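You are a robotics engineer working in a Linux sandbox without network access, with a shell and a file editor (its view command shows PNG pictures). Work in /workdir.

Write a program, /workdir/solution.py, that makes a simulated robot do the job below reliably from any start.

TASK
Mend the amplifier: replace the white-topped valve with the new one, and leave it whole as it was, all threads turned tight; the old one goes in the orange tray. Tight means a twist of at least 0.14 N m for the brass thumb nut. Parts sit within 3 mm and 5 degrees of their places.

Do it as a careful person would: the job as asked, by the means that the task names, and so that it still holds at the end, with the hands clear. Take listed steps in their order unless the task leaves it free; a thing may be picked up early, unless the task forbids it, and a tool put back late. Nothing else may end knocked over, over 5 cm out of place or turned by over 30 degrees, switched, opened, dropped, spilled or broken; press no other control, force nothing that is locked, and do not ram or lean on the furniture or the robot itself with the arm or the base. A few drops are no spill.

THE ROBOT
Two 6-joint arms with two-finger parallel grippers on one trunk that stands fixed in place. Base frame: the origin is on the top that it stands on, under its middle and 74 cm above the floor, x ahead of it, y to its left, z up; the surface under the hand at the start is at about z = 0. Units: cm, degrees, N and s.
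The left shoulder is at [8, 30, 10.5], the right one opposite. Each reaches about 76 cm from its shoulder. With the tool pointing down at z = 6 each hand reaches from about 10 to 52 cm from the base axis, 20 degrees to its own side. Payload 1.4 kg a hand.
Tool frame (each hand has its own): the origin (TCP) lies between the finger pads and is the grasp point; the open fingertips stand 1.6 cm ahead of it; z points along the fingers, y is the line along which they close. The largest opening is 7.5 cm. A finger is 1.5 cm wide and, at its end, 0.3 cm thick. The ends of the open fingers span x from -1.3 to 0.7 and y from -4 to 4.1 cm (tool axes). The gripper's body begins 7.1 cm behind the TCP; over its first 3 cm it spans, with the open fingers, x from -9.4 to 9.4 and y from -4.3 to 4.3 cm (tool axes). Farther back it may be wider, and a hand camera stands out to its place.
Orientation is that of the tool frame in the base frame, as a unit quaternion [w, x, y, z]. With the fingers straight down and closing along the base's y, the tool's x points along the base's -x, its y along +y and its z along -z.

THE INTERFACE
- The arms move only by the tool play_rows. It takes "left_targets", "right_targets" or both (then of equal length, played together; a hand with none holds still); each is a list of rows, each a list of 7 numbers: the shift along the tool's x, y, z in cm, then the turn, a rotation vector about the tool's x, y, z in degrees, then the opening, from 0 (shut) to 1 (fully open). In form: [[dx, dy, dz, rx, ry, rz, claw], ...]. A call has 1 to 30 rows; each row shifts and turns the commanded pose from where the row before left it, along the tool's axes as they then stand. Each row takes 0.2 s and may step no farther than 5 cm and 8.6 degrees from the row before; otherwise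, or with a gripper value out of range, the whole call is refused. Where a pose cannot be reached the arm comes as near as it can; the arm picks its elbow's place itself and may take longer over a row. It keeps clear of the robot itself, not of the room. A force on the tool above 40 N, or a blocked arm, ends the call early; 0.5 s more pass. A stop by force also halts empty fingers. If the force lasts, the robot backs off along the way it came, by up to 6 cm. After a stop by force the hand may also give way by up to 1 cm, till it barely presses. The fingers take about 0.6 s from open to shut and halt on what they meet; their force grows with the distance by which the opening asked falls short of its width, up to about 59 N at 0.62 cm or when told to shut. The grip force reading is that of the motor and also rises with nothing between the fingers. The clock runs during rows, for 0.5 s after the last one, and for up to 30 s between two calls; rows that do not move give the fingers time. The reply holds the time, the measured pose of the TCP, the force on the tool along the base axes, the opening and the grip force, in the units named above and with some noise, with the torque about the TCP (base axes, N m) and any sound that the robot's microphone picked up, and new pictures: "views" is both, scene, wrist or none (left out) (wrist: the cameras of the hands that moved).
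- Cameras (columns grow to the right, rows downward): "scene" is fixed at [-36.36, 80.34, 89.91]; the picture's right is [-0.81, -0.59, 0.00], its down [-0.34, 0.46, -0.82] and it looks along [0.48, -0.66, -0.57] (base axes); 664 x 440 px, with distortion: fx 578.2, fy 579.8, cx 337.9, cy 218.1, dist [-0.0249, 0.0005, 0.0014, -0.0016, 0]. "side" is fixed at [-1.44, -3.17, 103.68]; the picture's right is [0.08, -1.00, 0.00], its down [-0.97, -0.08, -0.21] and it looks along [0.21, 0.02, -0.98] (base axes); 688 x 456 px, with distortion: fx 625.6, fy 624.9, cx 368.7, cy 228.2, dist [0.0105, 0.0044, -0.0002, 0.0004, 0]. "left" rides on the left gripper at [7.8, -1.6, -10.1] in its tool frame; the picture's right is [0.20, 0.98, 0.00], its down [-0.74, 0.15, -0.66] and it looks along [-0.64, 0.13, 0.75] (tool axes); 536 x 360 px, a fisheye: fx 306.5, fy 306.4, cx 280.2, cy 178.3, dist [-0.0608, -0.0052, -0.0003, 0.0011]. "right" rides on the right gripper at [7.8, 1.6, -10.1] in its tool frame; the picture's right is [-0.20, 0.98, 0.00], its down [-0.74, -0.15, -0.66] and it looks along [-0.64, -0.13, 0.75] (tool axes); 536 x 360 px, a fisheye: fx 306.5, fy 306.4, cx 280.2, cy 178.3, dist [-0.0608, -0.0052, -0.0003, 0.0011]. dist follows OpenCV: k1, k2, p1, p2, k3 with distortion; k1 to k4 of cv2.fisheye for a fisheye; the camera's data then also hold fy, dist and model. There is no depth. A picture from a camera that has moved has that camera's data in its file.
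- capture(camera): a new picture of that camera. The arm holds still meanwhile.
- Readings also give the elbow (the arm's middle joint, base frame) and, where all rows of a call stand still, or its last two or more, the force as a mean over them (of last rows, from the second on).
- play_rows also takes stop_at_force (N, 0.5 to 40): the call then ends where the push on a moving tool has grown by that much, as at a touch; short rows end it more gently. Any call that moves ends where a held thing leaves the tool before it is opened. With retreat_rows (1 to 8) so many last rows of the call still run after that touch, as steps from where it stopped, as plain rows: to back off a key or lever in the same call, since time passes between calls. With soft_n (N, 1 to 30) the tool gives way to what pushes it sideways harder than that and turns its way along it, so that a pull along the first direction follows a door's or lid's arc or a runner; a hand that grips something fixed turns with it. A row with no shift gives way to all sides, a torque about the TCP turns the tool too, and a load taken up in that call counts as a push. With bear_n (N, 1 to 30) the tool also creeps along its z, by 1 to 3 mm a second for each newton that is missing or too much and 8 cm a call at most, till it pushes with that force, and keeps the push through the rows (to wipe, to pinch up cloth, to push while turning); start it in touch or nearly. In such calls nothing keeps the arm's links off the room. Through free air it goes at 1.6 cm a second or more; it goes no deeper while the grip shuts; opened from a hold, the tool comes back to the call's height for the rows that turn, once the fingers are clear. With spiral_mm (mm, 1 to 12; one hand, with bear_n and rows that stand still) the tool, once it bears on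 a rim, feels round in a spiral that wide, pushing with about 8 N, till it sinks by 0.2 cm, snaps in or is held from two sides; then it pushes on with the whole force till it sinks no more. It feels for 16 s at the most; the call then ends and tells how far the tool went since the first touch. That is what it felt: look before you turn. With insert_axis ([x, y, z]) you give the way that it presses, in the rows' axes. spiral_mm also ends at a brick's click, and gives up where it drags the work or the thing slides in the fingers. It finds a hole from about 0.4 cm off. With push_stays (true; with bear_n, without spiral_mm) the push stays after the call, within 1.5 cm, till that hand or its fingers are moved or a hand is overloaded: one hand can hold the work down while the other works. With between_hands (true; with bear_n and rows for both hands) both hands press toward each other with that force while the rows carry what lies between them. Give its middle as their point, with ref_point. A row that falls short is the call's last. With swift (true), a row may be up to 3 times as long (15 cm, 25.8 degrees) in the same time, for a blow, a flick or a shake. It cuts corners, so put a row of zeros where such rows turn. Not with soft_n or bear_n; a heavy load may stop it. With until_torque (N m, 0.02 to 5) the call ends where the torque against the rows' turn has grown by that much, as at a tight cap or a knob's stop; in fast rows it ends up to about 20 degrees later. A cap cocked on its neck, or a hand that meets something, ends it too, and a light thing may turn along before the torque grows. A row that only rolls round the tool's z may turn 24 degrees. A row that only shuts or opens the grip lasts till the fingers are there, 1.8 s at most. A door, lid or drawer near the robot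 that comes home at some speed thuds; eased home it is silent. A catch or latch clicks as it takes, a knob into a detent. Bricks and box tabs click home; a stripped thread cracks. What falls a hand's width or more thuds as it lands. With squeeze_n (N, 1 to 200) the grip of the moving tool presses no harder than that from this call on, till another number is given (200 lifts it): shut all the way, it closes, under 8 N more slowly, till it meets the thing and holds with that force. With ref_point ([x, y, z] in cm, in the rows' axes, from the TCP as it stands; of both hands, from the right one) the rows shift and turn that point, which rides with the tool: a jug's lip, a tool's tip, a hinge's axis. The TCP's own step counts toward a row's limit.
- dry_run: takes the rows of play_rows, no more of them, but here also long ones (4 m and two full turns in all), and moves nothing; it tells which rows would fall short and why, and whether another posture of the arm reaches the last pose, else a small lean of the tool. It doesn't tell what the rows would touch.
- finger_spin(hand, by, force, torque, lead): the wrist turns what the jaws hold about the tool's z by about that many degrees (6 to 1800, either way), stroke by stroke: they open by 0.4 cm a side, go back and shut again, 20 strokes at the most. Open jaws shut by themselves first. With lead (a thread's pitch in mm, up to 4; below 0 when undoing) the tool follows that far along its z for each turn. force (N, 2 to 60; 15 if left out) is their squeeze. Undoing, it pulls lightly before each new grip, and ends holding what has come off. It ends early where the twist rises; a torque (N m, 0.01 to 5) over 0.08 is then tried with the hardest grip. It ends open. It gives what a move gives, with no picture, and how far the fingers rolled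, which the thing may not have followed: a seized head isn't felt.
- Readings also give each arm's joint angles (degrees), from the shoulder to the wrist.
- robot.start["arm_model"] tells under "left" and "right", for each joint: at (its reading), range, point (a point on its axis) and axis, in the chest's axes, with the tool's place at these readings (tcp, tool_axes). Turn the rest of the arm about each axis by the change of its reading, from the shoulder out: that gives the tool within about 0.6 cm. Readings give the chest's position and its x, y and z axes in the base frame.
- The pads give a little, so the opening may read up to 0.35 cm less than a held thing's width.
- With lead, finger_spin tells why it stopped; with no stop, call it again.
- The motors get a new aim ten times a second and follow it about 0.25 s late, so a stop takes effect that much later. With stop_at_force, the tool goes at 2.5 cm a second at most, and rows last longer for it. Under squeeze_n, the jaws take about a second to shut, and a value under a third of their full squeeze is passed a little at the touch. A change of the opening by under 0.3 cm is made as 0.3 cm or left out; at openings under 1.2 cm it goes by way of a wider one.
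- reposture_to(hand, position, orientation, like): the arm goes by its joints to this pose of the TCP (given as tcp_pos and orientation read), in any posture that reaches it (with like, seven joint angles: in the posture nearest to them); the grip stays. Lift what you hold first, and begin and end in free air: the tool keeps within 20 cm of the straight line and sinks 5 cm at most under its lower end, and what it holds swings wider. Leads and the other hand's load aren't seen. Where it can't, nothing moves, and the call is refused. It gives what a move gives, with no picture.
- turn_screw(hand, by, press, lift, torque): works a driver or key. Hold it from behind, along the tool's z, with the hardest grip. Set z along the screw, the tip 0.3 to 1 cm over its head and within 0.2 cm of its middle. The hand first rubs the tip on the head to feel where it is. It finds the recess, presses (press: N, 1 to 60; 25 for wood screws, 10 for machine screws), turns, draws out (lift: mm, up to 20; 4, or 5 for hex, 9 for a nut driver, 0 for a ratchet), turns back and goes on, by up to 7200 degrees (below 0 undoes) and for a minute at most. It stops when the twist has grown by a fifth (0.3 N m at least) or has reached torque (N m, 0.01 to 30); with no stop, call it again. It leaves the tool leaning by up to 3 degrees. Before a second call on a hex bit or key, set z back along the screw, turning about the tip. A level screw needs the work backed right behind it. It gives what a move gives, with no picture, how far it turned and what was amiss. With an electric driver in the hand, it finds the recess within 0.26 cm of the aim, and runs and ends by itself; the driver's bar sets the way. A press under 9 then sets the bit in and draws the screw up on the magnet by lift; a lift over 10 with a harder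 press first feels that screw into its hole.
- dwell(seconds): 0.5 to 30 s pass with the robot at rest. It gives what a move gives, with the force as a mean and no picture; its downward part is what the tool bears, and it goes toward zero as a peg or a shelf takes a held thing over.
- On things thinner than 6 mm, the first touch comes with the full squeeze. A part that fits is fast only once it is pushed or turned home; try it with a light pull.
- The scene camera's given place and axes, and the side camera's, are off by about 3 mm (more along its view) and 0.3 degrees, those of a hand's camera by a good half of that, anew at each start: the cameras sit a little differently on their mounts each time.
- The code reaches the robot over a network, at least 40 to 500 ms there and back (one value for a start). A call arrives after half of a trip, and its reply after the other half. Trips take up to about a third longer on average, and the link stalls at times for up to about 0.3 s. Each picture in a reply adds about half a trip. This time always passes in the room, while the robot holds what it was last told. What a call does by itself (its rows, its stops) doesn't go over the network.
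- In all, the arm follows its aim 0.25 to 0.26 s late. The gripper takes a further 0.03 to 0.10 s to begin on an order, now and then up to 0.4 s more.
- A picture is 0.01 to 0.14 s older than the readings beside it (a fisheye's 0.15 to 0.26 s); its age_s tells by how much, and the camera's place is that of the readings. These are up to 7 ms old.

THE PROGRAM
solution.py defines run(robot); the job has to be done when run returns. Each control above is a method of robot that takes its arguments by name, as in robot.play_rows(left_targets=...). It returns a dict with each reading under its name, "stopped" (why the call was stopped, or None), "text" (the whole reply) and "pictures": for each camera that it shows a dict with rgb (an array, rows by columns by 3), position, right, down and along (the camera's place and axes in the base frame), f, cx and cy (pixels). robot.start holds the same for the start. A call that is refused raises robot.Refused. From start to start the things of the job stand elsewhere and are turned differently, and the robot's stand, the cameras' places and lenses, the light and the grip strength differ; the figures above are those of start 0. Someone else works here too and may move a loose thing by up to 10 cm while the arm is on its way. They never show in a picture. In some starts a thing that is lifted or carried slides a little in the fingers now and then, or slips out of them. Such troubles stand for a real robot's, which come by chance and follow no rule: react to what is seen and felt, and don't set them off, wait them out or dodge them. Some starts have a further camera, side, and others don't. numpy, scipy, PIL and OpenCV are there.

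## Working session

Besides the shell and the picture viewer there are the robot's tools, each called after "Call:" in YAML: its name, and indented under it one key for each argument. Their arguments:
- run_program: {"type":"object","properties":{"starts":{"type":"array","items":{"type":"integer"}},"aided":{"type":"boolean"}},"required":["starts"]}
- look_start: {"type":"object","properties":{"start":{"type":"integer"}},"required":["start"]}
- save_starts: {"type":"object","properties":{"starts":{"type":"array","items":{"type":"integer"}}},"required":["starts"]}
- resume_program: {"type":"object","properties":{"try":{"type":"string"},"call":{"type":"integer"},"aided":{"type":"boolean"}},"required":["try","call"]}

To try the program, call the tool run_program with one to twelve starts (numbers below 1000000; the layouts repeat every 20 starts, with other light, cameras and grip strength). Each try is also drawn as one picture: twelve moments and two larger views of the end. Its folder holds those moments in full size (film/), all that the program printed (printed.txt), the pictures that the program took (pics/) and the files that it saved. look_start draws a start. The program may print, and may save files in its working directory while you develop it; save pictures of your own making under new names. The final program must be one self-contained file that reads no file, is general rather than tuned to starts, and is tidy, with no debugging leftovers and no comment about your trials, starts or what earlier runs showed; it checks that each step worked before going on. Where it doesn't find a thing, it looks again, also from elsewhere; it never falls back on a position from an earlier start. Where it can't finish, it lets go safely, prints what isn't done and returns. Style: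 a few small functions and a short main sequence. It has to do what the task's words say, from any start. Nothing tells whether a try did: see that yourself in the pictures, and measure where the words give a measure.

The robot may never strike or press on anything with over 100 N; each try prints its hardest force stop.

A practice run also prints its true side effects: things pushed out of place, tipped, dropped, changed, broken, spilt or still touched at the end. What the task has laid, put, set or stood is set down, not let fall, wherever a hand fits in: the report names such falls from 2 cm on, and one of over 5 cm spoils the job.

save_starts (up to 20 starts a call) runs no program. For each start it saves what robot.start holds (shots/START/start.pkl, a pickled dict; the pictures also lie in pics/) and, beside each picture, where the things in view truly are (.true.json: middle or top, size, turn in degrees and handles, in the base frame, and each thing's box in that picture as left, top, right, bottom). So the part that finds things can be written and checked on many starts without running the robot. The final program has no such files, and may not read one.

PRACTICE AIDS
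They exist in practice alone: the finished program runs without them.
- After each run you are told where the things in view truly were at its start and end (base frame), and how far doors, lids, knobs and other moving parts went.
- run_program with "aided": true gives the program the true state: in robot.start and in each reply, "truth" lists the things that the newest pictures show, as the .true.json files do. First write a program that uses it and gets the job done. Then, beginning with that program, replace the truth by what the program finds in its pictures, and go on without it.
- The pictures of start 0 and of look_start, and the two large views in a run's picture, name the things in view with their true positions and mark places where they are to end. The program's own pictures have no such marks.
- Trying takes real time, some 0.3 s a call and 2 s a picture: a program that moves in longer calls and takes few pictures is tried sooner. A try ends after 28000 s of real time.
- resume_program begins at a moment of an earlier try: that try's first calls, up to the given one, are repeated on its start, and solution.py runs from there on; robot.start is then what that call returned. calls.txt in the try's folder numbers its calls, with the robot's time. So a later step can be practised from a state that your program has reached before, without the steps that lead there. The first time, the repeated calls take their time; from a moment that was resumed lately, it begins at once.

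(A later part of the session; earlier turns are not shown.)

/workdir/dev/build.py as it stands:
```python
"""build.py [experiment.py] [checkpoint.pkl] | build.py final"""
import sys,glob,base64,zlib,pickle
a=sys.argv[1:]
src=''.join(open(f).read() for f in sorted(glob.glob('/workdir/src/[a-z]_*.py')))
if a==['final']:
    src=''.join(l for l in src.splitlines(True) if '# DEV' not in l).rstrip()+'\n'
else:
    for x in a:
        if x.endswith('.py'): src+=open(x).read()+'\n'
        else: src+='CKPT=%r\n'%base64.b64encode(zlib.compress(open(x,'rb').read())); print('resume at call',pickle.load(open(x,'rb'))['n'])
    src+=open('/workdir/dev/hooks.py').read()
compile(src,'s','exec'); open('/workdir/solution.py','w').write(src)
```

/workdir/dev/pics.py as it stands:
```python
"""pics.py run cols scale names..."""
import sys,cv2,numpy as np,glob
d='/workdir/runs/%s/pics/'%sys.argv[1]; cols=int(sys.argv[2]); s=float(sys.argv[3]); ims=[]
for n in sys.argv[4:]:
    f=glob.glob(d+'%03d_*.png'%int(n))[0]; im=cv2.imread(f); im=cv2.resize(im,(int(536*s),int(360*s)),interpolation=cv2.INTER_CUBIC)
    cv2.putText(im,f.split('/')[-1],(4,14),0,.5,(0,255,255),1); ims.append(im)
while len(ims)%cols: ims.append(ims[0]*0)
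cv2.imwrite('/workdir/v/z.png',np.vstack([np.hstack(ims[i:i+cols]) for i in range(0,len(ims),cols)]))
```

View /workdir/v/a.png

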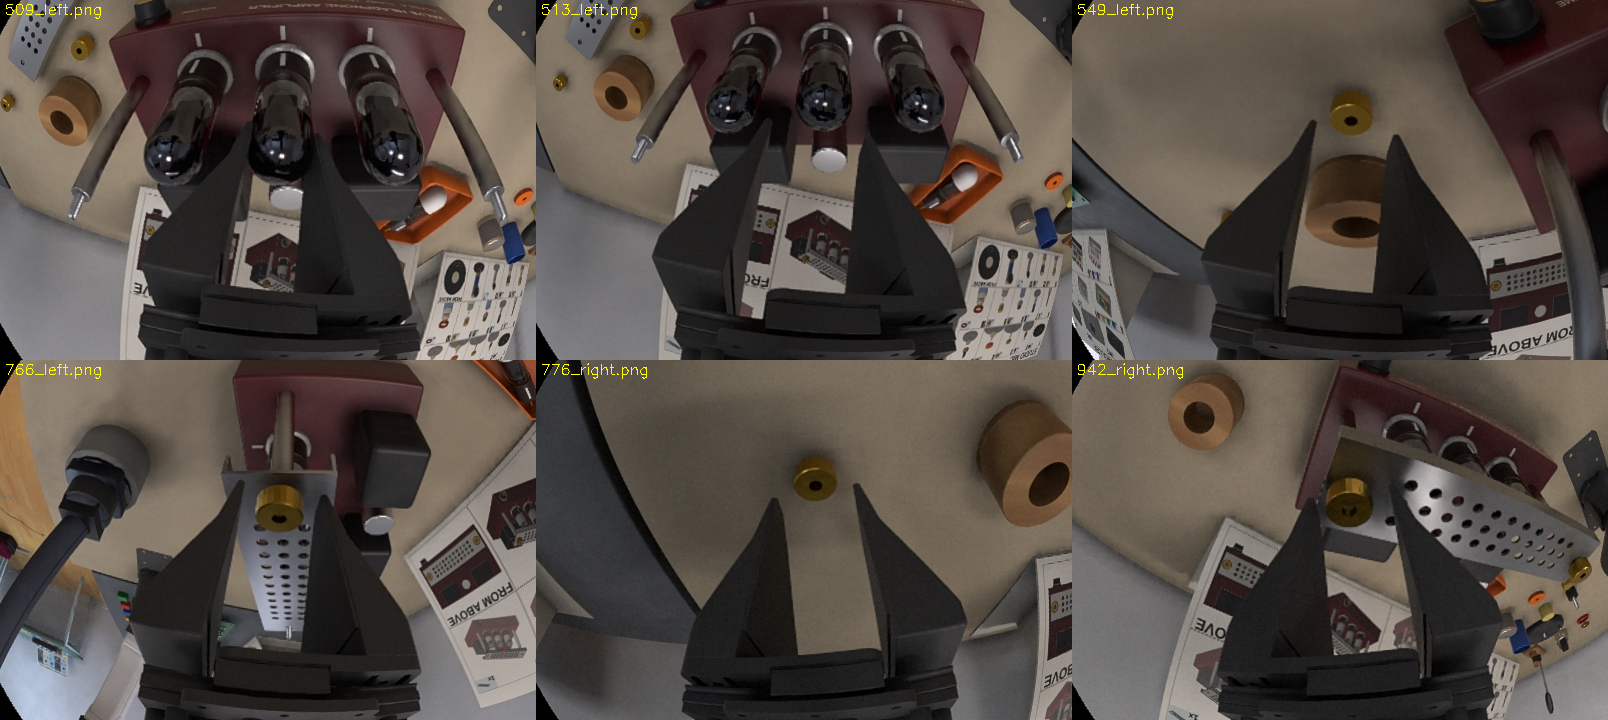

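```bash
cd /workdir/dev; python3 build.py; cd ..; python3 dev/pics.py 030_start130 4 0.8 346 348 350 354 365 368 370 373 377 379 382 385 389 392 395 398
```

```text
(no output)
```

View /workdir/v/z.png

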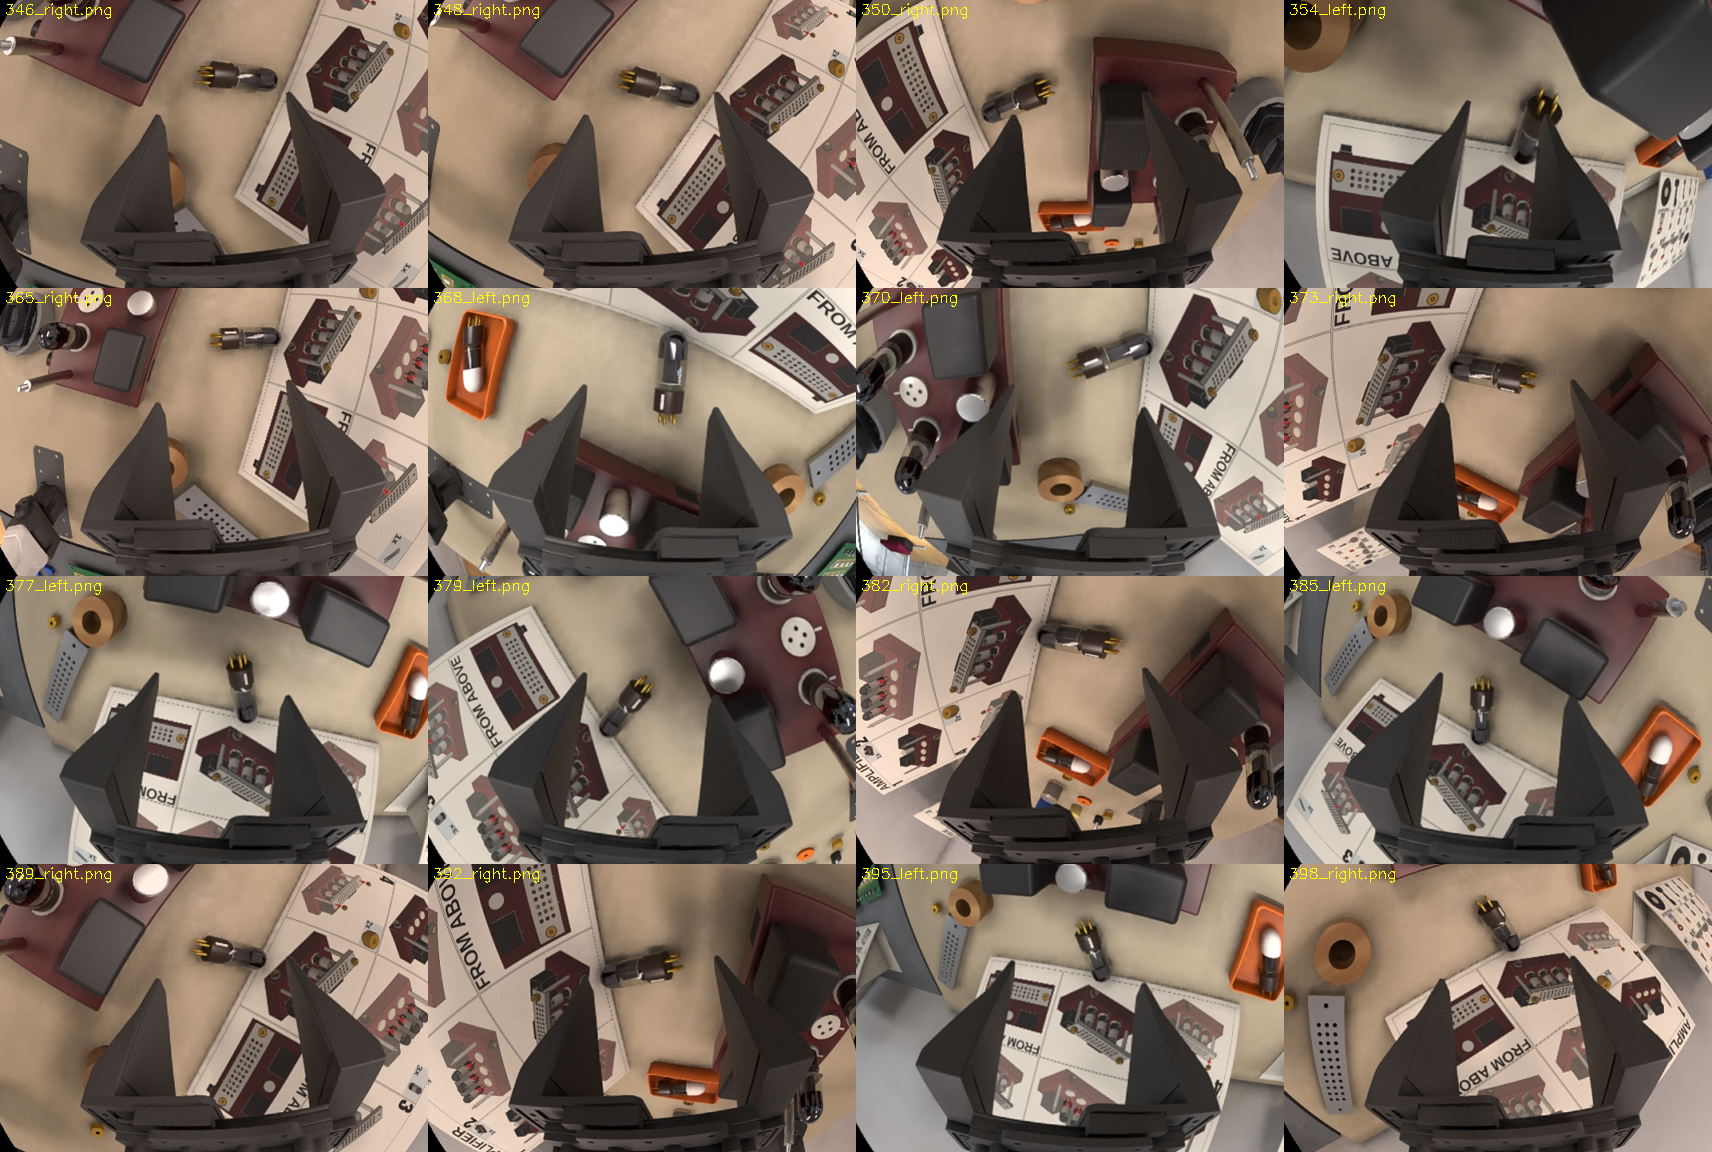

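Call:
run_program:
  starts: [130,124,126]
  aided: true

```text
start 130: the program ran to its end; ended at 1340 s after 724 calls; force stops 0; side effects: none; picture: runs/031_start130/film.png
truly, at the start (base frame, cm): valve amplifier middle [16.5, 2.9, 8.0], turned -95.0 degrees; valve guard middle [13.3, 3.2, 14.1], turned -95.0 degrees; valve middle [13.7, 8.2, 8.8], turned -95.0 degrees; valve middle [31.4, -2.6, 1.5], turned -69.0 degrees; valve middle [12.8, -1.8, 8.8], turned -95.0 degrees; brass thumb nut middle [14.1, 12.9, 15.5], turned -95.0 degrees; brass thumb nut middle [12.4, -6.4, 15.5], turned -95.0 degrees; white-topped valve middle [13.3, 3.2, 8.8], turned -95.0 degrees; orange tray top [27.7, 25.0, 0.4], turned -90.0 degrees; orange tray middle [27.7, 25.0, 1.4], turned -90.0 degrees; microphone grille middle [27.7, 42.0, 2.4], turned -90.0 degrees; valve holder middle [26.7, -17.0, 1.7], turned 90.0 degrees; orange rubber damper middle [19.7, 43.0, 0.4], turned -90.0 degrees; blue microphone sleeve middle [27.7, 50.0, 3.3], turned -90.0 degrees; microphone capsule middle [12.7, 43.0, 1.1], turned -90.0 degrees; yellow foam liner middle [19.7, 50.0, 1.5], turned -90.0 degrees
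truly, at the end (base frame, cm): valve amplifier middle [16.5, 2.9, 8.0], turned -95.0 degrees; valve guard middle [13.3, 3.3, 14.1], turned -95.0 degrees; valve middle [13.7, 8.2, 8.8], turned -95.0 degrees; valve middle [13.3, 3.2, 8.8], turned -95.0 degrees; valve middle [12.8, -1.8, 8.8], turned -95.0 degrees; brass thumb nut middle [14.1, 12.9, 15.5], turned -95.0 degrees; brass thumb nut middle [12.4, -6.4, 15.5], turned 57.0 degrees; white-topped valve middle [28.7, 25.8, 1.9], turned -69.0 degrees; orange tray top [27.8, 25.0, 0.4], turned -90.0 degrees; orange tray middle [27.8, 25.0, 1.4], turned -90.0 degrees; valve holder middle [26.7, -17.0, 1.7], turned 90.0 degrees; microphone grille middle [27.7, 42.0, 2.4], turned -90.0 degrees; amplifier leaflet middle [47.6, 4.0, 13.3], turned -90.0 degrees; orange rubber damper middle [19.7, 43.0, 0.4], turned -90.0 degrees; blue microphone sleeve middle [27.7, 50.0, 3.3], turned -90.0 degrees; microphone capsule middle [12.7, 43.0, 1.1], turned -90.0 degrees
truly, parts that move: valve amplifier volume knob turns from -135 (shut) to 135 (open) degrees: 0 at the start, 0 to 0 on the way, -0 at the end
The new valve is in, the guard is on, both nuts are tight and the old valve lies in the tray.

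start 124: the program ran to its end; ended at 2096 s after 1176 calls; force stops 0; side effects: none; picture: runs/031_start124/film.png
truly, at the start (base frame, cm): valve amplifier middle [17.7, -6.2, 8.0], turned -83.0 degrees; valve guard middle [14.6, -6.6, 14.1], turned -83.0 degrees; valve middle [14.0, -1.6, 8.8], turned -83.0 degrees; valve middle [17.7, 20.8, 1.5], turned 31.0 degrees; valve middle [15.1, -11.6, 8.8], turned -83.0 degrees; brass thumb nut middle [13.5, 3.0, 15.5], turned -83.0 degrees; brass thumb nut middle [15.7, -16.2, 15.5], turned -83.0 degrees; white-topped valve middle [14.6, -6.6, 8.8], turned -83.0 degrees; orange tray top [30.8, 24.1, 0.4], turned -84.0 degrees; orange tray middle [30.8, 24.1, 1.4], turned -84.0 degrees; microphone grille middle [32.7, 47.0, 2.4], turned -90.0 degrees; valve holder middle [31.7, -12.0, 1.7], turned 90.0 degrees; amplifier leaflet middle [51.5, 10.8, 13.3], turned -94.0 degrees; orange rubber damper middle [24.7, 48.0, 0.4], turned -90.0 degrees; blue microphone sleeve middle [32.7, 55.0, 3.3], turned -90.0 degrees; yellow foam liner middle [24.7, 55.0, 1.5], turned -90.0 degrees
truly, at the end (base frame, cm): valve amplifier middle [17.7, -6.3, 8.0], turned -84.0 degrees; valve guard middle [14.5, -6.5, 14.1], turned -84.0 degrees; valve middle [14.0, -1.6, 8.8], turned -84.0 degrees; valve middle [14.5, -6.6, 8.8], turned -83.0 degrees; valve middle [15.1, -11.6, 8.8], turned -84.0 degrees; brass thumb nut middle [13.4, 3.0, 15.5], turned 82.0 degrees; brass thumb nut middle [15.6, -16.3, 15.5], turned -156.0 degrees; white-topped valve middle [31.9, 21.7, 1.9], turned 94.0 degrees; orange tray top [30.8, 23.9, 0.4], turned -84.0 degrees; valve holder middle [31.7, -12.0, 1.7], turned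 90.0 degrees; orange tray middle [30.8, 23.9, 1.4], turned -84.0 degrees; amplifier leaflet middle [51.5, 10.8, 13.3], turned -94.0 degrees; valve amplifier volume knob middle [11.0, -15.9, 2.7], turned to 0.0 degrees (shut -135.0, open 135.0); microphone grille middle [32.7, 47.0, 2.4], turned -90.0 degrees; orange rubber damper middle [24.7, 48.0, 0.4], turned -90.0 degrees; green circuit board middle [19.0, -52.0, 2.9], turned -90.0 degrees
truly, parts that move: valve amplifier volume knob turns from -135 (shut) to 135 (open) degrees: 0 at the start, 0 to 0 on the way, 0 at the end
The new valve is in, the guard is on, both nuts are tight and the old valve lies in the tray.

start 126: the program ran to its end; ended at 1614 s after 724 calls; force stops 0; side effects: none; picture: runs/031_start126/film.png
truly, at the start (base frame, cm): valve amplifier middle [17.9, 3.6, 8.0], turned -85.0 degrees; valve guard middle [14.8, 3.4, 14.1], turned -85.0 degrees; valve middle [14.4, 8.4, 8.8], turned -85.0 degrees; valve middle [31.2, 3.3, 1.5], turned 176.0 degrees; valve middle [15.2, -1.6, 8.8], turned -85.0 degrees; brass thumb nut middle [14.0, 13.1, 15.5], turned -85.0 degrees; brass thumb nut middle [15.5, -6.3, 15.5], turned -85.0 degrees; white-topped valve middle [14.8, 3.4, 8.8], turned -85.0 degrees; orange tray top [27.7, 25.0, 0.4], turned -90.0 degrees; orange tray middle [27.7, 25.0, 1.4], turned -90.0 degrees; microphone grille middle [27.7, 42.0, 2.4], turned -90.0 degrees; valve holder middle [26.7, -17.0, 1.7], turned 90.0 degrees; blue microphone sleeve middle [27.7, 50.0, 3.3], turned -90.0 degrees; orange rubber damper middle [19.7, 43.0, 0.4], turned -90.0 degrees; amplifier leaflet middle [47.8, -0.9, 13.3], turned -88.0 degrees;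 yellow foam liner middle [19.7, 50.0, 1.5], turned -90.0 degrees
truly, at the end (base frame, cm): valve amplifier middle [17.9, 3.6, 8.0], turned -85.0 degrees; valve guard middle [14.7, 3.4, 14.1], turned -86.0 degrees; valve middle [14.4, 8.4, 8.8], turned -85.0 degrees; valve middle [14.8, 3.4, 8.8], turned -85.0 degrees; valve middle [15.1, -1.6, 8.8], turned -85.0 degrees; brass thumb nut middle [14.0, 13.1, 15.5], turned -158.0 degrees; brass thumb nut middle [15.5, -6.3, 15.5], turned -52.0 degrees; white-topped valve middle [28.7, 26.4, 1.9], turned -70.0 degrees; orange tray top [27.7, 25.0, 0.4], turned -90.0 degrees; orange tray middle [27.7, 25.0, 1.4], turned -90.0 degrees; valve holder middle [26.7, -17.0, 1.7], turned 90.0 degrees; microphone grille middle [27.7, 42.0, 2.4], turned -90.0 degrees; amplifier leaflet middle [47.8, -0.9, 13.3], turned -88.0 degrees; orange rubber damper middle [19.7, 43.0, 0.4], turned -90.0 degrees; blue microphone sleeve middle [27.7, 50.0, 3.3], turned -90.0 degrees; valve amplifier volume knob middle [10.9, -5.7, 2.7], turned to -0.0 degrees (shut -135.0, open 135.0)
truly, parts that move: valve amplifier volume knob turns from -135 (shut) to 135 (open) degrees: 0 at the start, 0 to 0 on the way, -0 at the end
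The new valve is in, the guard is on, both nuts are tight and the old valve lies in the tray.
```

```bash
cd /workdir; cp final_030.py solution.py; for s in 130 124 126; do echo == $s; grep -E "=====|MISHAP|nudge|direct|handover|roll" runs/031_start$s/log.txt | cut -c1-230 | head -70; done
```

```text
== 130
===== look_round 0 t 10.5 call 4
===== take_off 0 t 125.8 call 50
direct thumb nut 11.47 left [-0.25 -0.43  1.94] tilt 13 [25.98 33.46  0.01] lean 0
===== take_off 0 t 333.1 call 154
direct thumb nut 13.01 right [ 0.47 -0.01  1.76] tilt 13 [ 27.24 -27.42   0.01] lean 0
===== take_off 0 t 526.7 call 250
direct guard 8.91 right [0.45 0.   0.36] tilt 15 [ 38.57 -28.41   1.4 ] lean 0
direct guard 10.75 right [0.41 0.01 0.38] tilt 15 [ 38.57 -28.41   1.4 ] lean 0
===== pick_out_old_valve 0 t 561.2 call 273
===== put_in_tray 0 t 571.1 call 278
direct valve -2.99 right [-0.    0.27  8.28] tilt 4 [31.85 26.88  1.11] lean 56
direct valve -2.47 right [0.01 0.36 8.18] tilt 4 [31.85 26.88  1.11] lean 56
===== plug_in 0 t 635.4 call 307
roll [(98, 96), (94, 78), (40, 174), (35, 348)] [-25.37   0.87  -5.02]
roll [(221, 102), (201, 78), (79, 6), (78, 348)] [-24.73   1.14  -4.47]
roll [(324, 102), (138, 6), (100, 348), (72, 174)] [-21.26 -11.22  -8.28]
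direct new valve -inf left [ 0.26 -0.26  8.25] tilt 10 [12.73  3.1   4.  ] lean 0
handover -5.879843326066097 ('left', 'tilt 105 cam -1.0', array([30.38, -6.4 , 21.23]), array([-0.2 , -0.89,  0.41]), 'tilt 10 yaw 45')
direct new valve -inf left [0.02 0.65 1.62] tilt 106 [12.73  3.1   4.  ] lean 0
handover -2.8615274091776235 ('left', 'tilt 106 cam -1.0', array([15.56,  7.89, 25.55]), array([-0.34, -0.65,  0.68]), 'tilt 10 yaw -0')
direct new valve -1.52 right [0.55 0.02 8.31] tilt 10 [12.73  3.1   4.  ] lean 0
===== put_guard_on 0 t 753.1 call 383
direct guard -2.13 right [0.45 0.   0.36] tilt 15 [12.75  3.09 14.8 ] lean 0
direct guard -0.35 right [0.52 0.01 0.36] tilt 15 [12.75  3.09 14.8 ] lean 0
===== put_nut_on 0 t 857.4 call 429
direct thumb nut -2.39 left [-0.09 -0.34  1.91] tilt 9 [13.56 12.77 15.4 ] lean 0
direct thumb nut -0.87 left [-0.03 -0.29  1.95] tilt 9 [13.56 12.77 15.4 ] lean 0
===== put_nut_on 0 t 1097.8 call 576
direct thumb nut -2.29 right [0.31 0.18 1.91] tilt 9 [11.97 -6.59 15.4 ] lean 0
direct thumb nut -0.88 right [0.32 0.18 1.94] tilt 9 [11.97 -6.59 15.4 ] lean 0
===== stand_back 0 t 1333.3 call 719
== 124
===== look_round 0 t 10.9 call 4
===== take_off 0 t 181.2 call 63
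direct thumb nut 12.87 left [-0.33 -0.49  1.89] tilt 17 [25.84 36.47  0.01] lean 0
===== take_off 0 t 412.0 call 186
direct thumb nut 13.78 right [0.51 0.01 1.81] tilt 17 [ 33.78 -24.91   0.01] lean 0
===== take_off 0 t 667.9 call 335
direct guard 10.23 right [0.45 0.   0.36] tilt 15 [24.24 13.08  1.4 ] lean 0
direct guard 11.85 right [ 0.57 -0.01  0.32] tilt 15 [24.24 13.08  1.4 ] lean 0
===== pick_out_old_valve 0 t 701.1 call 355
===== put_in_tray 0 t 775.9 call 371
direct valve -3.06 right [-0.    0.27  8.28] tilt 4 [35.06 26.69  0.9 ] lean 56
direct valve -2.35 right [0.01 0.19 8.2 ] tilt 4 [35.06 26.69  0.94] lean 56
===== plug_in 0 t 904.7 call 413
roll [(115, 102), (74, 6), (37, 186), (29, 288)] [-17.19   7.69 -12.71]
roll [(271, 102), (167, 6), (98, 186), (32, 288)] [-18.53   2.07 -12.79]
roll [(400, 102), (257, 6), (152, 186), (8, 282)] [-19.05  -5.83 -14.93]
direct new valve -inf left [ 0.26 -0.26  8.25] tilt 10 [14.32 -6.43  4.  ] lean 0
handover -3.2208210999998665 ('left', 'tilt 105 cam 1.0', array([28.49, -1.33, 30.19]), array([ 0.07, -0.97,  0.23]), 'tilt 16 yaw 45')
direct new valve -inf left [0.18 0.69 2.01] tilt 105 [14.32 -6.43  4.  ] lean 0
handover -2.675136775922943 ('left', 'tilt 105 cam 1.0', array([32.56, -2.51, 29.26]), array([-0.32, -0.9 ,  0.3 ]), 'tilt 10 yaw 45')
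direct new valve -1.59 right [0.3  0.31 8.23] tilt 10 [14.32 -6.43  4.  ] lean 0
===== put_guard_on 0 t 1096.5 call 487
direct guard -2.33 right [0.45 0.   0.36] tilt 15 [14.34 -6.38 14.8 ] lean 0
direct guard -0.37 right [0.45 0.   0.27] tilt 15 [14.34 -6.38 14.8 ] lean 0
===== put_nut_on 0 t 1207.5 call 526
direct thumb nut -2.39 left [-0.36 -0.21  1.88] tilt 13 [13.21  3.28 15.4 ] lean 0
direct thumb nut -0.83 left [-0.34 -0.19  1.93] tilt 13 [13.21  3.28 15.4 ] lean 0
===== put_nut_on 0 t 1553.0 call 748
direct thumb nut -2.32 right [0.42 0.   1.88] tilt 13 [ 15.44 -16.07  15.4 ] lean 0
direct thumb nut -0.77 right [ 0.33 -0.01  2.02] tilt 14 [ 15.44 -16.07  15.4 ] lean 0
===== stand_back 0 t 2089.6 call 1171
== 126
===== look_round 0 t 11.9 call 4
===== take_off 0 t 171.3 call 54
direct thumb nut 11.32 left [-0.26 -0.43  1.66] tilt 13 [25.84 36.47  0.01] lean 0
===== take_off 0 t 443.6 call 173
direct thumb nut 13.01 right [ 0.5  -0.01  1.87] tilt 13 [ 27.24 -27.42   0.01] lean 0
===== take_off 0 t 687.7 call 271
direct guard 8.91 right [0.45 0.   0.36] tilt 15 [ 34.09 -33.34   1.4 ] lean 0
direct guard 10.62 right [0.39 0.01 0.24] tilt 15 [ 34.09 -33.34   1.4 ] lean 0
===== pick_out_old_valve 0 t 731.8 call 293
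===== put_in_tray 0 t 744.5 call 298
direct valve -2.99 right [-0.    0.27  8.28] tilt 4 [32.13 27.14  1.11] lean 56
direct valve -2.40 right [0.02 0.29 8.17] tilt 4 [32.13 27.14  1.11] lean 56
===== plug_in 0 t 819.2 call 333
roll [(118, 102), (75, 12), (55, 186), (6, 282)] [-18.13   1.41 -14.07]
roll [(224, 102), (137, 12), (93, 192), (-21, 282)] [-20.76   1.2   -7.08]
roll [(329, 102), (182, 12), (91, 192), (-127, 282)] [-21.66  -5.41  -7.22]
direct new valve -inf left [ 0.26 -0.26  8.25] tilt 10 [14.4   3.59  4.  ] lean 0
handover -4.807971984010621 ('left', 'tilt 120 cam -0.9', array([16.55,  3.45, 29.88]), array([-0.19, -0.73,  0.66]), 'tilt 10 yaw -0')
direct new valve -inf left [-0.01  0.69  1.37] tilt 120 [14.4   3.59  4.  ] lean 0
handover -2.444219006729398 ('left', 'tilt 120 cam -0.9', array([15.56,  7.89, 25.55]), array([-0.34, -0.65,  0.68]), 'tilt 10 yaw -0')
direct new valve -1.27 right [0.44 0.01 8.16] tilt 10 [14.4   3.59  4.  ] lean 0
===== put_guard_on 0 t 962.4 call 408
direct guard -2.18 right [0.45 0.   0.36] tilt 15 [14.41  3.55 14.8 ] lean 0
direct guard -0.37 right [0.4  0.02 0.39] tilt 15 [14.41  3.55 14.8 ] lean 0
===== put_nut_on 0 t 1015.4 call 438
direct thumb nut -2.40 left [-0.18 -0.31  1.91] tilt 9 [13.66 13.22 15.4 ] lean 0
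direct thumb nut -0.97 left [-0.18 -0.3   1.78] tilt 9 [13.66 13.22 15.4 ] lean 0
===== put_nut_on 0 t 1342.1 call 600
direct thumb nut -2.28 right [0.31 0.18 1.91] tilt 9 [15.16 -6.08 15.4 ] lean 0
direct thumb nut -0.84 right [0.37 0.21 1.99] tilt 9 [15.16 -6.08 15.4 ] lean 0
===== stand_back 0 t 1604.7 call 719
```

```bash
cd /workdir; cat src/g_world.py
```

```text
# ---------------------------------------------------------------- the room

PAD = np.array([-0.2, 0.0, 1.0])
AROUND = np.arange(0, 360, 15)
NUT_GRIP = np.array([0.0, 0.0, 0.95])
FLAT = np.array([1.0, 1.0, 0.0, 0.0, 0.0, 8.0])
ASKEW = np.array([1.0, 1.0, 1.0, 8.0, 8.0, 8.0])
IN_SOCKET = np.array([0.0, 0.0, 0.0, 0.2, 0.2, 0.0])
IN_FINGERS = np.array([0.025, 0.01, 0.06, 0.3, 1.0, 0.7])


def grips_at(point, yaws, tilts):
    """Tool poses from above with the pads at a point, the camera towards each yaw and lowered by each tilt."""
    return np.array([pose(point, UP * yaw) @ upside_down(0) @ pose(r=(0, -tilt, 0)) @ pose(-PAD)
                     for tilt in tilts for yaw in yaws])


def upside_down(height):
    return pose(UP * height, (180, 0, 0))


def lying(radius, middle):
    """The pose of a round thing on its side."""
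    return pose(UP * radius, (0, 90, 0)) @ pose(UP * -middle)


def guard_traits():
    grips = np.vstack([grips_at((x, 0, abs(tilt) / 100 - 0.7), (0, 180), [tilt])
                       for x in (0, -6, 6) for tilt in range(-30, 31, 5)])
    return dict(rests=[pose(UP * GUARD_DEPTH), upside_down(0)],
                width=5.2, squeeze=50, lift=3.3, ends=[(x, 0, 0) for x in STUDS],
                grips=np.vstack([grips, upside_down(-GUARD_DEPTH) @ grips]),
                balls=np.array([(x, y, -0.7, 0.7) for x in np.linspace(-10.5, 10.5, 15) for y in (-2, 2)]))


def nut_traits():
    return dict(rests=[pose(), upside_down(NUT_HEIGHT)] + [turned(angle) @ lying(1.03, 0.8) for angle in AROUND[::3]],
                width=2.1, squeeze=25, lift=1.9, ends=[UP * 0], round=True, tight=True,
                grips=np.vstack([grips_at(UP * z, AROUND, range(-180, 180, 9)) for z in (0.35, 0.95, 1.15)]),
                balls=np.array([(0, 0, 0.75, 1.1)]))


def valve_traits():
    across = [grips_at(UP * z, AROUND, sign * np.arange(60, 140, 15)) @ pose(UP * depth)
              for z in (2.2, 3, 5.2, 7.3) for sign in (-1, 1) for depth in (0, 0.3)]
    return dict(rests=[turned(angle) @ lying(1.47, 5.2) for angle in (0, 180)],
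                width=2.9, squeeze=25, lift=3.6, ends=[UP * 0], keyed=True,
                grips=np.vstack([grips_at(UP * 7.3, AROUND, range(4, 47, 6)), *across]),
                balls=np.array([(0, 0, 0.9, 1)] + [(0, 0, z, 1.5) for z in (2.4, 3.8, 5.2, 6.7, 8.1)]))


class World:
    """The robot, its last reading and what is known of the things around it.

    A thing has `rests`, the poses in which it can lie on the table. One that is handled also has a `seat` on the amplifier,
    the `ends` at which it is fitted, `grips`, its `width` between the fingers, their `squeeze`, the `lift` that frees it
    and `balls` that fill it.
    """

    def __init__(self, robot):
        self.robot, self.reading, self.belief = robot, dict(robot.start), Belief()
        self.things, self.rng = [], np.random.default_rng(0)
        self.amplifier = self.add("amplifier", amplifier_solids(),
                                  rests=[turned(angle) @ pose((0, -3.2, 0)) for angle in (0, -25, 25, 180)])
        self.tray = self.add("tray", tray_solids(), rests=[turned(angle) for angle in (0, 60, 120)])
        self.holder = self.add("valve holder", holder_solids(), rests=[pose()], round=True)
        self.guard = self.add("guard", guard_solids(), seat=pose(UP * GUARD_Z), **guard_traits())
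        nut, valve = nut_traits(), valve_traits()
        self.nuts = [self.add("thumb nut", nut_solids(), seat=pose((x, 0, GUARD_Z)), **nut) for x in STUDS]
        self.valves = [self.add("valve", valve_solids("glass"), seat=pose((x, 0, SEAT_Z), UP * -90), **valve) for x in SOCKETS]
        self.new, self.old = self.add("new valve", valve_solids("getter"), **valve), None
        self.arms = [Arm(self, "left"), Arm(self, "right")]
        self.hands = [arm.hand for arm in self.arms]
        self.cameras = [Thing(name, [], self.belief) for name in ("scene", "side") if name in robot.start["pictures"]]
        for camera in self.cameras:
            camera.put(camera_pose(robot.start["pictures"][camera.name]), [0.3, 0.3, 0.6, 0.33, 0.33, 0.33])
        self.heights = np.full(GRID[::2, ::2, 0].shape, TALLEST)
        self.clutter = np.full((1, 1, 1), 50.0)

    def add(self, name, solids, **traits):
        self.things.append(Thing(name, solids, self.belief, **traits))
        return self.things[-1]

    def call(self, control, **arguments):
        reply = getattr(self.robot, control)(**arguments)
        self.reading.update(reply)
        for arm in self.arms:
            arm.update()
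        self.trace(control, arguments, reply)  # DEV
        for arm in self.arms:
            arm.check_hold()
        return reply

    def other(self, arm):
        return self.arms[arm is self.arms[0]]

    def placed(self):
        lost = [thing for thing in self.things if thing.local is None]
        return [thing for thing in self.things if thing not in lost and thing.parent not in lost]

    def scene(self):
        return self.placed() + self.hands

    def assembly(self):
        return [thing for thing in self.placed() if self.amplifier in (thing, thing.parent)]

    def view(self, camera, picture=None):
        picture = picture or self.call("capture", camera=camera.name)["pictures"][camera.name]
        balls = [arm.limbs() if camera is arm.camera else arm.filled()[20:] for arm in self.arms]
        return View(picture, camera, np.vstack([MAST, *balls]) * [1, 1, 1, 0.9])

    def needed(self, thing):
        """The share of its outline that a thing has to show: less if it is held, more for the guard's like holes."""
        return 0.25 if thing.parent in self.arms else 0.72 if thing is self.guard and not thing.parent else 0.42

    def match(self, view, things):
        """Fit things to a view. Returns those that it shows, with the share of outline found; others change nothing."""
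        things, saved = list(dict.fromkeys(things)), self.belief.save()
        while things:
            shares, lengths = np.transpose(fit(view, things, self.scene(), self.belief))
            self.note(view, things, shares, lengths)  # DEV
            surplus = shares + (lengths < 10) - [self.needed(thing) for thing in things]
            if surplus.min() > 0:
                view.eye = view.camera.pose()
                return {thing: share for thing, share, length in zip(things, shares, lengths) if length >= 10}
            self.belief.restore(saved)
            things.pop(surplus.argmin())
        return {}

    def doubt(self, thing, much):
        """Allow for a thing having slid in the fingers or on the table, or leaning in its socket."""
        if thing.keyed and thing.parent is self.amplifier:
            thing.loosen(IN_SOCKET * much)
        if thing.parent in self.arms:
            thing.loosen(IN_FINGERS * much, thing.parent.tool() @ pose(PAD))
        else:
            (thing.parent or thing).loosen(FLAT * 0.04 * much, pose(thing.middle()))

    def confirm(self, arm, thing):
        """Look at a thing again, together with the amplifier. Returns all that was seen."""
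        view, trials = self.view(arm.camera), []
        for loose in {self.amplifier, self.guard} & set(self.assembly()):
            loose.loosen(FLAT * 0.015)
        saved = self.belief.save()
        for much in (0.3, 9):
            self.belief.restore(saved)
            self.doubt(thing, much)
            seen = self.match(view, self.assembly() + [thing])
            trials.append((seen.get(thing, 0) - 0.015 * much, seen, self.belief.save()))
            if trials[0][0] > 0.85:
                break
        _, seen, saved = max(trials, key=lambda trial: trial[0])
        self.belief.restore(saved)
        if thing not in seen:
            raise Failed(f"the {thing.name} is not where it was")
        return seen

    def chart(self, views):
        """Map all that is neither bare table nor a known thing as clutter."""
        for view in views:
            self.heights = carve(self.heights, view)
        self.heights[self.distance(GRID[::2, ::2] + UP * 1.5, clutter=False) < 1.5] = 0
        free = np.arange(45) >= ndimage.grey_opening(self.heights, 2)[..., None]
        self.clutter = ndimage.distance_transform_edt(free) - 0.5

    def avoid(self, points):
        """Map the table under these points as clutter, though no view has shown any there."""
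        self.heights = np.maximum(self.heights, 6 * (norm(GRID[::2, ::2, None, :2] - points[:, :2]).min(-1) < 2))
        self.chart([])

    def distance(self, points, ignore=(), clutter=True):
        """How far points are from the things and the clutter."""
        flat = points.reshape(-1, 3)
        least = ndimage.map_coordinates(self.clutter, (flat - GRID[0, 0]).T, order=1, mode="nearest") + 50 * (not clutter)
        for thing in self.placed():
            if thing not in ignore:
                local = apply(inv(thing.pose()), flat)
                close = np.flatnonzero(np.einsum("ij,ij->i", local, local) < (norm(thing.corners()).max() + 7) ** 2)
                for solid in (s for s in thing.solids if s.hard and len(close)):
                    near = close[norm(local[close] - solid.centre) < solid.radius + 7]
                    least[near] = np.minimum(least[near], solid.distance(local[near]))
        return least.reshape(points.shape[:-1])
```

```bash
cd /workdir; cat src/e_arm.py
```

```text
OPEN = 7.5
FRICTION = np.array([0.3, 0.45, 0.5, 0.45, 0.5, 0.3])
STIFFNESS = np.array([1.45, 1.45, 1.45, 0.155, 0.155, 0.14])
PLAY = np.full(6, 0.15)
REST = np.array([15.0, -20.0, 75.0, 75.0, 90.0, 0.0])
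MAST = np.array([(0, 0, 2, 5.4), (0, 0, 7.5, 4.8)] + [(0.5 - 0.36 * h, 0, 7.3 + h, 3.2) for h in range(4, 50, 3)])
PLINTH = np.array([(4, y, -5, 7.5) for y in range(-24, 25, 4)])


def tool_pose(reading, side):
    return pose(reading[side + "_tcp_pos"], Rotation.from_quat(np.roll(reading[side + "_orientation"], -1)).as_matrix())


def camera_pose(picture):
    axes = np.transpose([picture["right"], picture["down"], picture["along"]])
    return pose(picture["position"], Rotation.from_matrix(axes).as_matrix())


def gaps(a, a_radii, b, b_radii):
    """The least gap between two sets of balls."""
    squares = np.sum(a * a, -1)[..., None] + np.sum(b * b, -1)[..., None, :] - 2 * a @ np.swapaxes(b, -1, -2)
    return (np.sqrt(np.abs(squares)) - a_radii[:, None] - b_radii).min((-1, -2))


class Arm:
    """An arm with its hand and camera. Poses are true ones; joint angles are as the motors read them."""

    def __init__(self, world, side):
        start, belief = world.robot.start, world.belief
        self.world, self.side, self.chain = world, side, Chain(start, side)
        self.offset, self.play = belief.add(np.array([1.2, 1.2, 1.2, 2, 2, 2])), belief.add(PLAY)
        self.foot, self.camera, self.hand = (Thing(name, [], belief) for name in ("foot", side, "hand"))
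        self.foot.put(pose(self.chain.points[0]), [0.7, 0.7, 0.5, 0.4, 0.4, 0.1])
        self.camera.put(inv(tool_pose(start, side)) @ camera_pose(start["pictures"][side]), np.full(6, 0.18), self)
        self.hand.put(np.eye(4), parent=self)
        self.command, self.bias, self.opening = tool_pose(start, side), np.zeros(6), OPEN
        self.aim = self.joints = self.chain.solve(self.command)
        self.held, self.adrift = None, False
        self.update()

    def read(self, name):
        return np.asarray(self.world.reading[f"{self.side}_{name}"], float)

    def update(self):
        """Take in a new reading; what was known of the joints' play fades as they move."""
        before, self.joints = self.joints, self.chain.solve(tool_pose(self.world.reading, self.side))
        self.world.belief.forget(self.play, PLAY, 0.95 * np.exp(-np.abs(self.joints - before).max() / 40))
        self.world.belief.loosen(self.offset, 0.004 * np.sqrt(np.abs(self.joints - before)))
        self.hand.solids = hand_solids(round(float(self.read("gripper_width")), 1))

    def check_hold(self):
        if self.held and self.read("gripper_width") < self.held.width - 0.8:
            thing, self.held, self.adrift = self.held, None, True
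            thing.move_to(None, FLAT)
            raise Failed(f"the {thing.name} slipped out of the fingers")

    def blocks(self):
        return [*self.offset, *self.play, *self.foot.block]

    def pose(self, x=None):
        return self.tool(x=x)

    def tool(self, q=None, x=None):
        x = self.world.belief.mean if x is None else x
        q = self.joints if q is None else q
        return self.foot.pose(x) @ inv(self.foot.local) @ self.chain.tool(q + x[self.offset] + x[self.play])

    def solve(self, T):
        x = self.world.belief.mean
        return self.chain.solve(self.foot.local @ inv(self.foot.pose()) @ T) - x[self.offset] - x[self.play]

    def bulk(self, width=None):
        return hand_balls(self.read("gripper_width") if width is None else width, self.camera.local[1, 3])

    def limbs(self, q=None):
        return np.column_stack(self.chain.balls(self.joints if q is None else q))

    def filled(self, q=None):
        """Balls that fill this arm and its hand; the fingers come first."""
        return np.vstack([np.c_[apply(self.tool(q), self.bulk()[:, :3]), self.bulk()[:, 3] + 0.6], self.limbs(q)])

    def clearance(self, q, balls, ignore, other, table=1):
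        """For each posture the least gap from the hand (these balls) and the arm to the room and the robot."""
        hand, radii = apply(self.tool(q), balls[:, :3]), balls[:, 3]
        limbs, sizes = self.chain.balls(q)
        moving, fixed = (np.concatenate([hand, limbs[:, 9:]], 1), np.r_[radii, sizes[9:]]), np.vstack([MAST, PLINTH, other])
        return np.minimum.reduce([(self.world.distance(moving[0], ignore) - moving[1]).min(1),
                                  (self.world.distance(limbs[:, 2:13], ignore, clutter=False) - sizes[2:13] - 1).min(1),
                                  (moving[0][..., 2] - moving[1]).min(1) * table,
                                  gaps(hand, radii, limbs[:, :7], sizes[:7]), gaps(*moving, fixed[:, :3], fixed[:, 3])])

    def margin(self, T, width=None, ignore=(), other=None):
        """For tool poses: the clearance, negative out of reach. The other arm is at rest, or else fills the given balls."""
        other = self.world.other(self).filled(REST) if other is None else other
        q = self.solve(np.reshape(T, (-1, 4, 4)))
        margin = np.minimum(self.chain.room(q) - 1.5, 30) / 2
        reached = np.flatnonzero(margin > 0)
        for some in (reached[k:k + 1000] for k in range(0, len(reached), 1000)):
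            margin[some] = np.minimum(margin[some] + 0.2, self.clearance(q[some], self.bulk(width), ignore, other, table=4))
        return margin.reshape(np.shape(T)[:-2])

    def route(self, goal, wanted):
        """Postures that lead to the goal, keeping the wanted clearance away from the ends (RRT-connect)."""
        start, rng = self.joints, np.random.default_rng(0)
        ends, balls, load = np.array([start, goal]), self.bulk(max(self.opening, self.read("gripper_width"))), self.held
        if load:
            balls = np.vstack([balls, np.c_[apply(load.relative(), load.balls[:, :3]), load.balls[:, 3]]])
        clearance = functools.partial(self.clearance, balls=balls, ignore=[load], other=self.world.other(self).filled())
        slack = clearance(ends) - 0.1

        def free(a, b):
            q = np.linspace(a, b, int(np.abs(b - a).max() / 1.5) + 2)
            needed = np.minimum(wanted, (slack + 0.03 * wanted * np.abs(q[:, None] - ends).max(-1)).min(1))
            return all((clearance(q[k::4]) >= needed[k::4]).all() for k in range(min(4, len(q))))

        def upwards(path):
            new = self.solve(raised(self.tool(path[-1]), 2.5))
            rises = len(path) < 6 and self.chain.room(new) > 0 and norm(new - path[-1]) < 25 and free(path[-1], new)
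            return [path] + (upwards(path + [new]) if rises else [])

        trees = [upwards([start]), upwards([goal])]
        for k in range(1200):
            tree, other = trees[k % 2], trees[1 - k % 2]
            path = tree[rng.integers(len(tree))]
            if k:
                step = rng.normal(size=6) * [12, 8, 8, 10, 12, 20] + (REST - path[-1]) * [0, 0.4, 0.6, 0.3, 0.3, 0]
                new = np.clip(path[-1] + step * rng.uniform(0.1, 1.3), self.chain.low + 2, self.chain.high - 2)
                if abs(new[4] - 90) > 70 or not free(path[-1], new):
                    continue
                path = path + [new]
                tree.append(path)
            back = min(other, key=lambda p: norm(p[-1] - path[-1]) * rng.uniform(1, 1.5))
            if free(path[-1], back[-1]):
                path = (path + back[::-1])[::1 - 2 * (k % 2)]
                short = [0]
                while short[-1] < len(path) - 1:
                    i = short[-1]
                    short.append(next(j for j in range(len(path) - 1, i, -1) if j == i + 1 or free(path[i], path[j])))
                return [path[i] for i in short]
        return None

    def run_rows(self, postures, **options):
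        """Send postures as rows, ahead of each joint by its friction. Returns False if the robot ended them early."""
        self.regain_command()
        last, commands = self.joints, []
        ahead = self.chain.solve(self.command) - self.bias - last
        for q in postures:
            ahead = np.clip(ahead + 4 * (q - last), -FRICTION, FRICTION)
            commands.append(q + self.bias + ahead)
            self.aim = last = q
        poses = self.chain.tool(np.clip(commands, self.chain.low, self.chain.high))
        poses = np.vstack([between(a, b, 4.9, 25 if "swift" in options else 8.55) for a, b in zip([self.command, *poses], poses)])
        for first in range(0, len(poses), 30):
            part = poses[first:first + 30]
            steps = inv(np.array([self.command, *part[:-1]])) @ part
            rows = np.c_[steps[:, :3, 3], rotvec(steps), np.full(len(steps), self.opening / OPEN)]
            reply = self.world.call("play_rows", **{self.side + "_targets": rows.tolist()}, **options)
            self.command = part[-1]
            if reply["stopped"] or "out of reach" in reply["text"]:
                self.aim, self.adrift = self.joints, True
                return False
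        return True

    def regain_command(self):
        """After a stop the robot's commanded pose is unknown: set it to the measured one."""
        if self.adrift:
            self.command = tool_pose(self.world.reading, self.side)
            with contextlib.suppress(self.world.robot.Refused):
                self.world.call("reposture_to", hand=self.side, position=self.read("tcp_pos").tolist(),
                                orientation=self.read("orientation").tolist(), like=self.read("joint angles").tolist())
                self.adrift = False

    def travel(self, goal):
        """Go to a posture on a way that is clear of everything."""
        if np.abs(goal - self.joints).max() < 1:
            return
        path = self.route(goal, 2.0) or self.route(goal, 0.8) or self.route(goal, 0.4)
        if path is None:
            raise Failed(f"no free way for the {self.side} arm")
        dense = np.vstack([np.linspace(a, b, 60) for a, b in zip(path, path[1:])])
        steps = inv(self.tool(dense[:-1])) @ self.tool(dense[1:])
        cost = np.r_[0, np.cumsum(np.maximum(norm(steps[:, :3, 3]) / 2.5, norm(rotvec(steps)) / 8) + 1e-6)]
        n = int(cost[-1]) + 3
        pace = np.cumsum(np.minimum(np.minimum(np.arange(n) + 1, n - np.arange(n)) / 3, 1))
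        rows = np.transpose([np.interp(pace / pace[-1] * cost[-1], cost, joint) for joint in dense.T])
        if not self.run_rows([*rows, goal]):
            raise Failed(f"the {self.side} arm was stopped on its way")

    def retreat(self):
        """Draw the hand out of a tight spot by the freest short way, then go to rest."""
        if np.abs(self.joints - REST).max() > 2:
            T, self.adrift = self.tool(), True
            ways = np.array([between(T, pose(way * 2.5) @ T @ pose(r=(0, -tilt, 0)), 0.51, 9)
                             for way in (UP, -T[:3, 2], T[:3, 0], -T[:3, 0]) for tilt in (0, 10, 20)])
            margins = np.minimum(self.margin(ways, ignore=[self.held], other=self.world.other(self).filled()), 2)
            self.run_rows(self.solve(ways[np.argmax(margins.sum(1) - 0.2 * np.arange(len(ways)))]))
            self.travel(REST)

    def slide(self, T, step=0.6, **options):
        """Move the tool straight to a pose."""
        postures = self.solve(between(self.tool(), T, step, 4))
        if self.chain.room(postures).min() < -2:
            raise Failed(f"the {self.side} arm does not reach")
        return self.run_rows(postures, **options)

    def settle(self, T, point=(0, 0, 1), within=0.08, tries=6):
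        """Bring a point of the tool exactly to where it lies at a nearby pose, learning the joints' sag."""
        for _ in range(tries):
            if not self.slide(T):
                raise Failed(f"the {self.side} arm was stopped")
            miss = apply(self.tool(), point) - apply(T, point)
            if norm(miss * [1, 1, 0.6]) < within:
                break
            self.bias = np.clip(self.bias + 0.5 * (self.aim - self.joints), -1.2, 1.2)
        if norm(miss) > 0.7:
            self.bias *= 0
            raise Failed(f"the {self.side} arm is held up")

    def levers(self, q, point):
        """How far (m) a point of the tool moves along the base axes for a radian of each joint."""
        q = q[..., None, :]
        return ((self.tool(q + np.eye(6) * 0.01) - self.tool(q)) @ [*point, 1])[..., :3] / np.radians(1)

    def side_force(self, T):
        """For tool poses: the sideways force that the soft joints add to each newton of a pull straight up."""
        levers = self.levers(np.nan_to_num(self.solve(T)), PAD)
        force = np.linalg.pinv(np.swapaxes(levers, -1, -2) / STIFFNESS @ levers)[..., 2]
        return norm(force[..., :2]) / force[..., 2]

    def press(self, T, point, force):
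        """Aim at a pose and bear upwards with this force (N) at a point of the tool, allowing for the soft joints."""
        q = self.solve(T)
        return self.run_rows(np.linspace(self.aim, q + force * self.levers(q, point)[:, 2] / STIFFNESS, 4)[1:])

    def jaws(self, opening, squeeze=200):
        self.opening = opening
        if self.world.call("play_rows", **{self.side + "_targets": [[0] * 6 + [opening / OPEN]]}, squeeze_n=squeeze)["stopped"]:
            self.adrift = True
        return float(self.read("gripper_width"))
```

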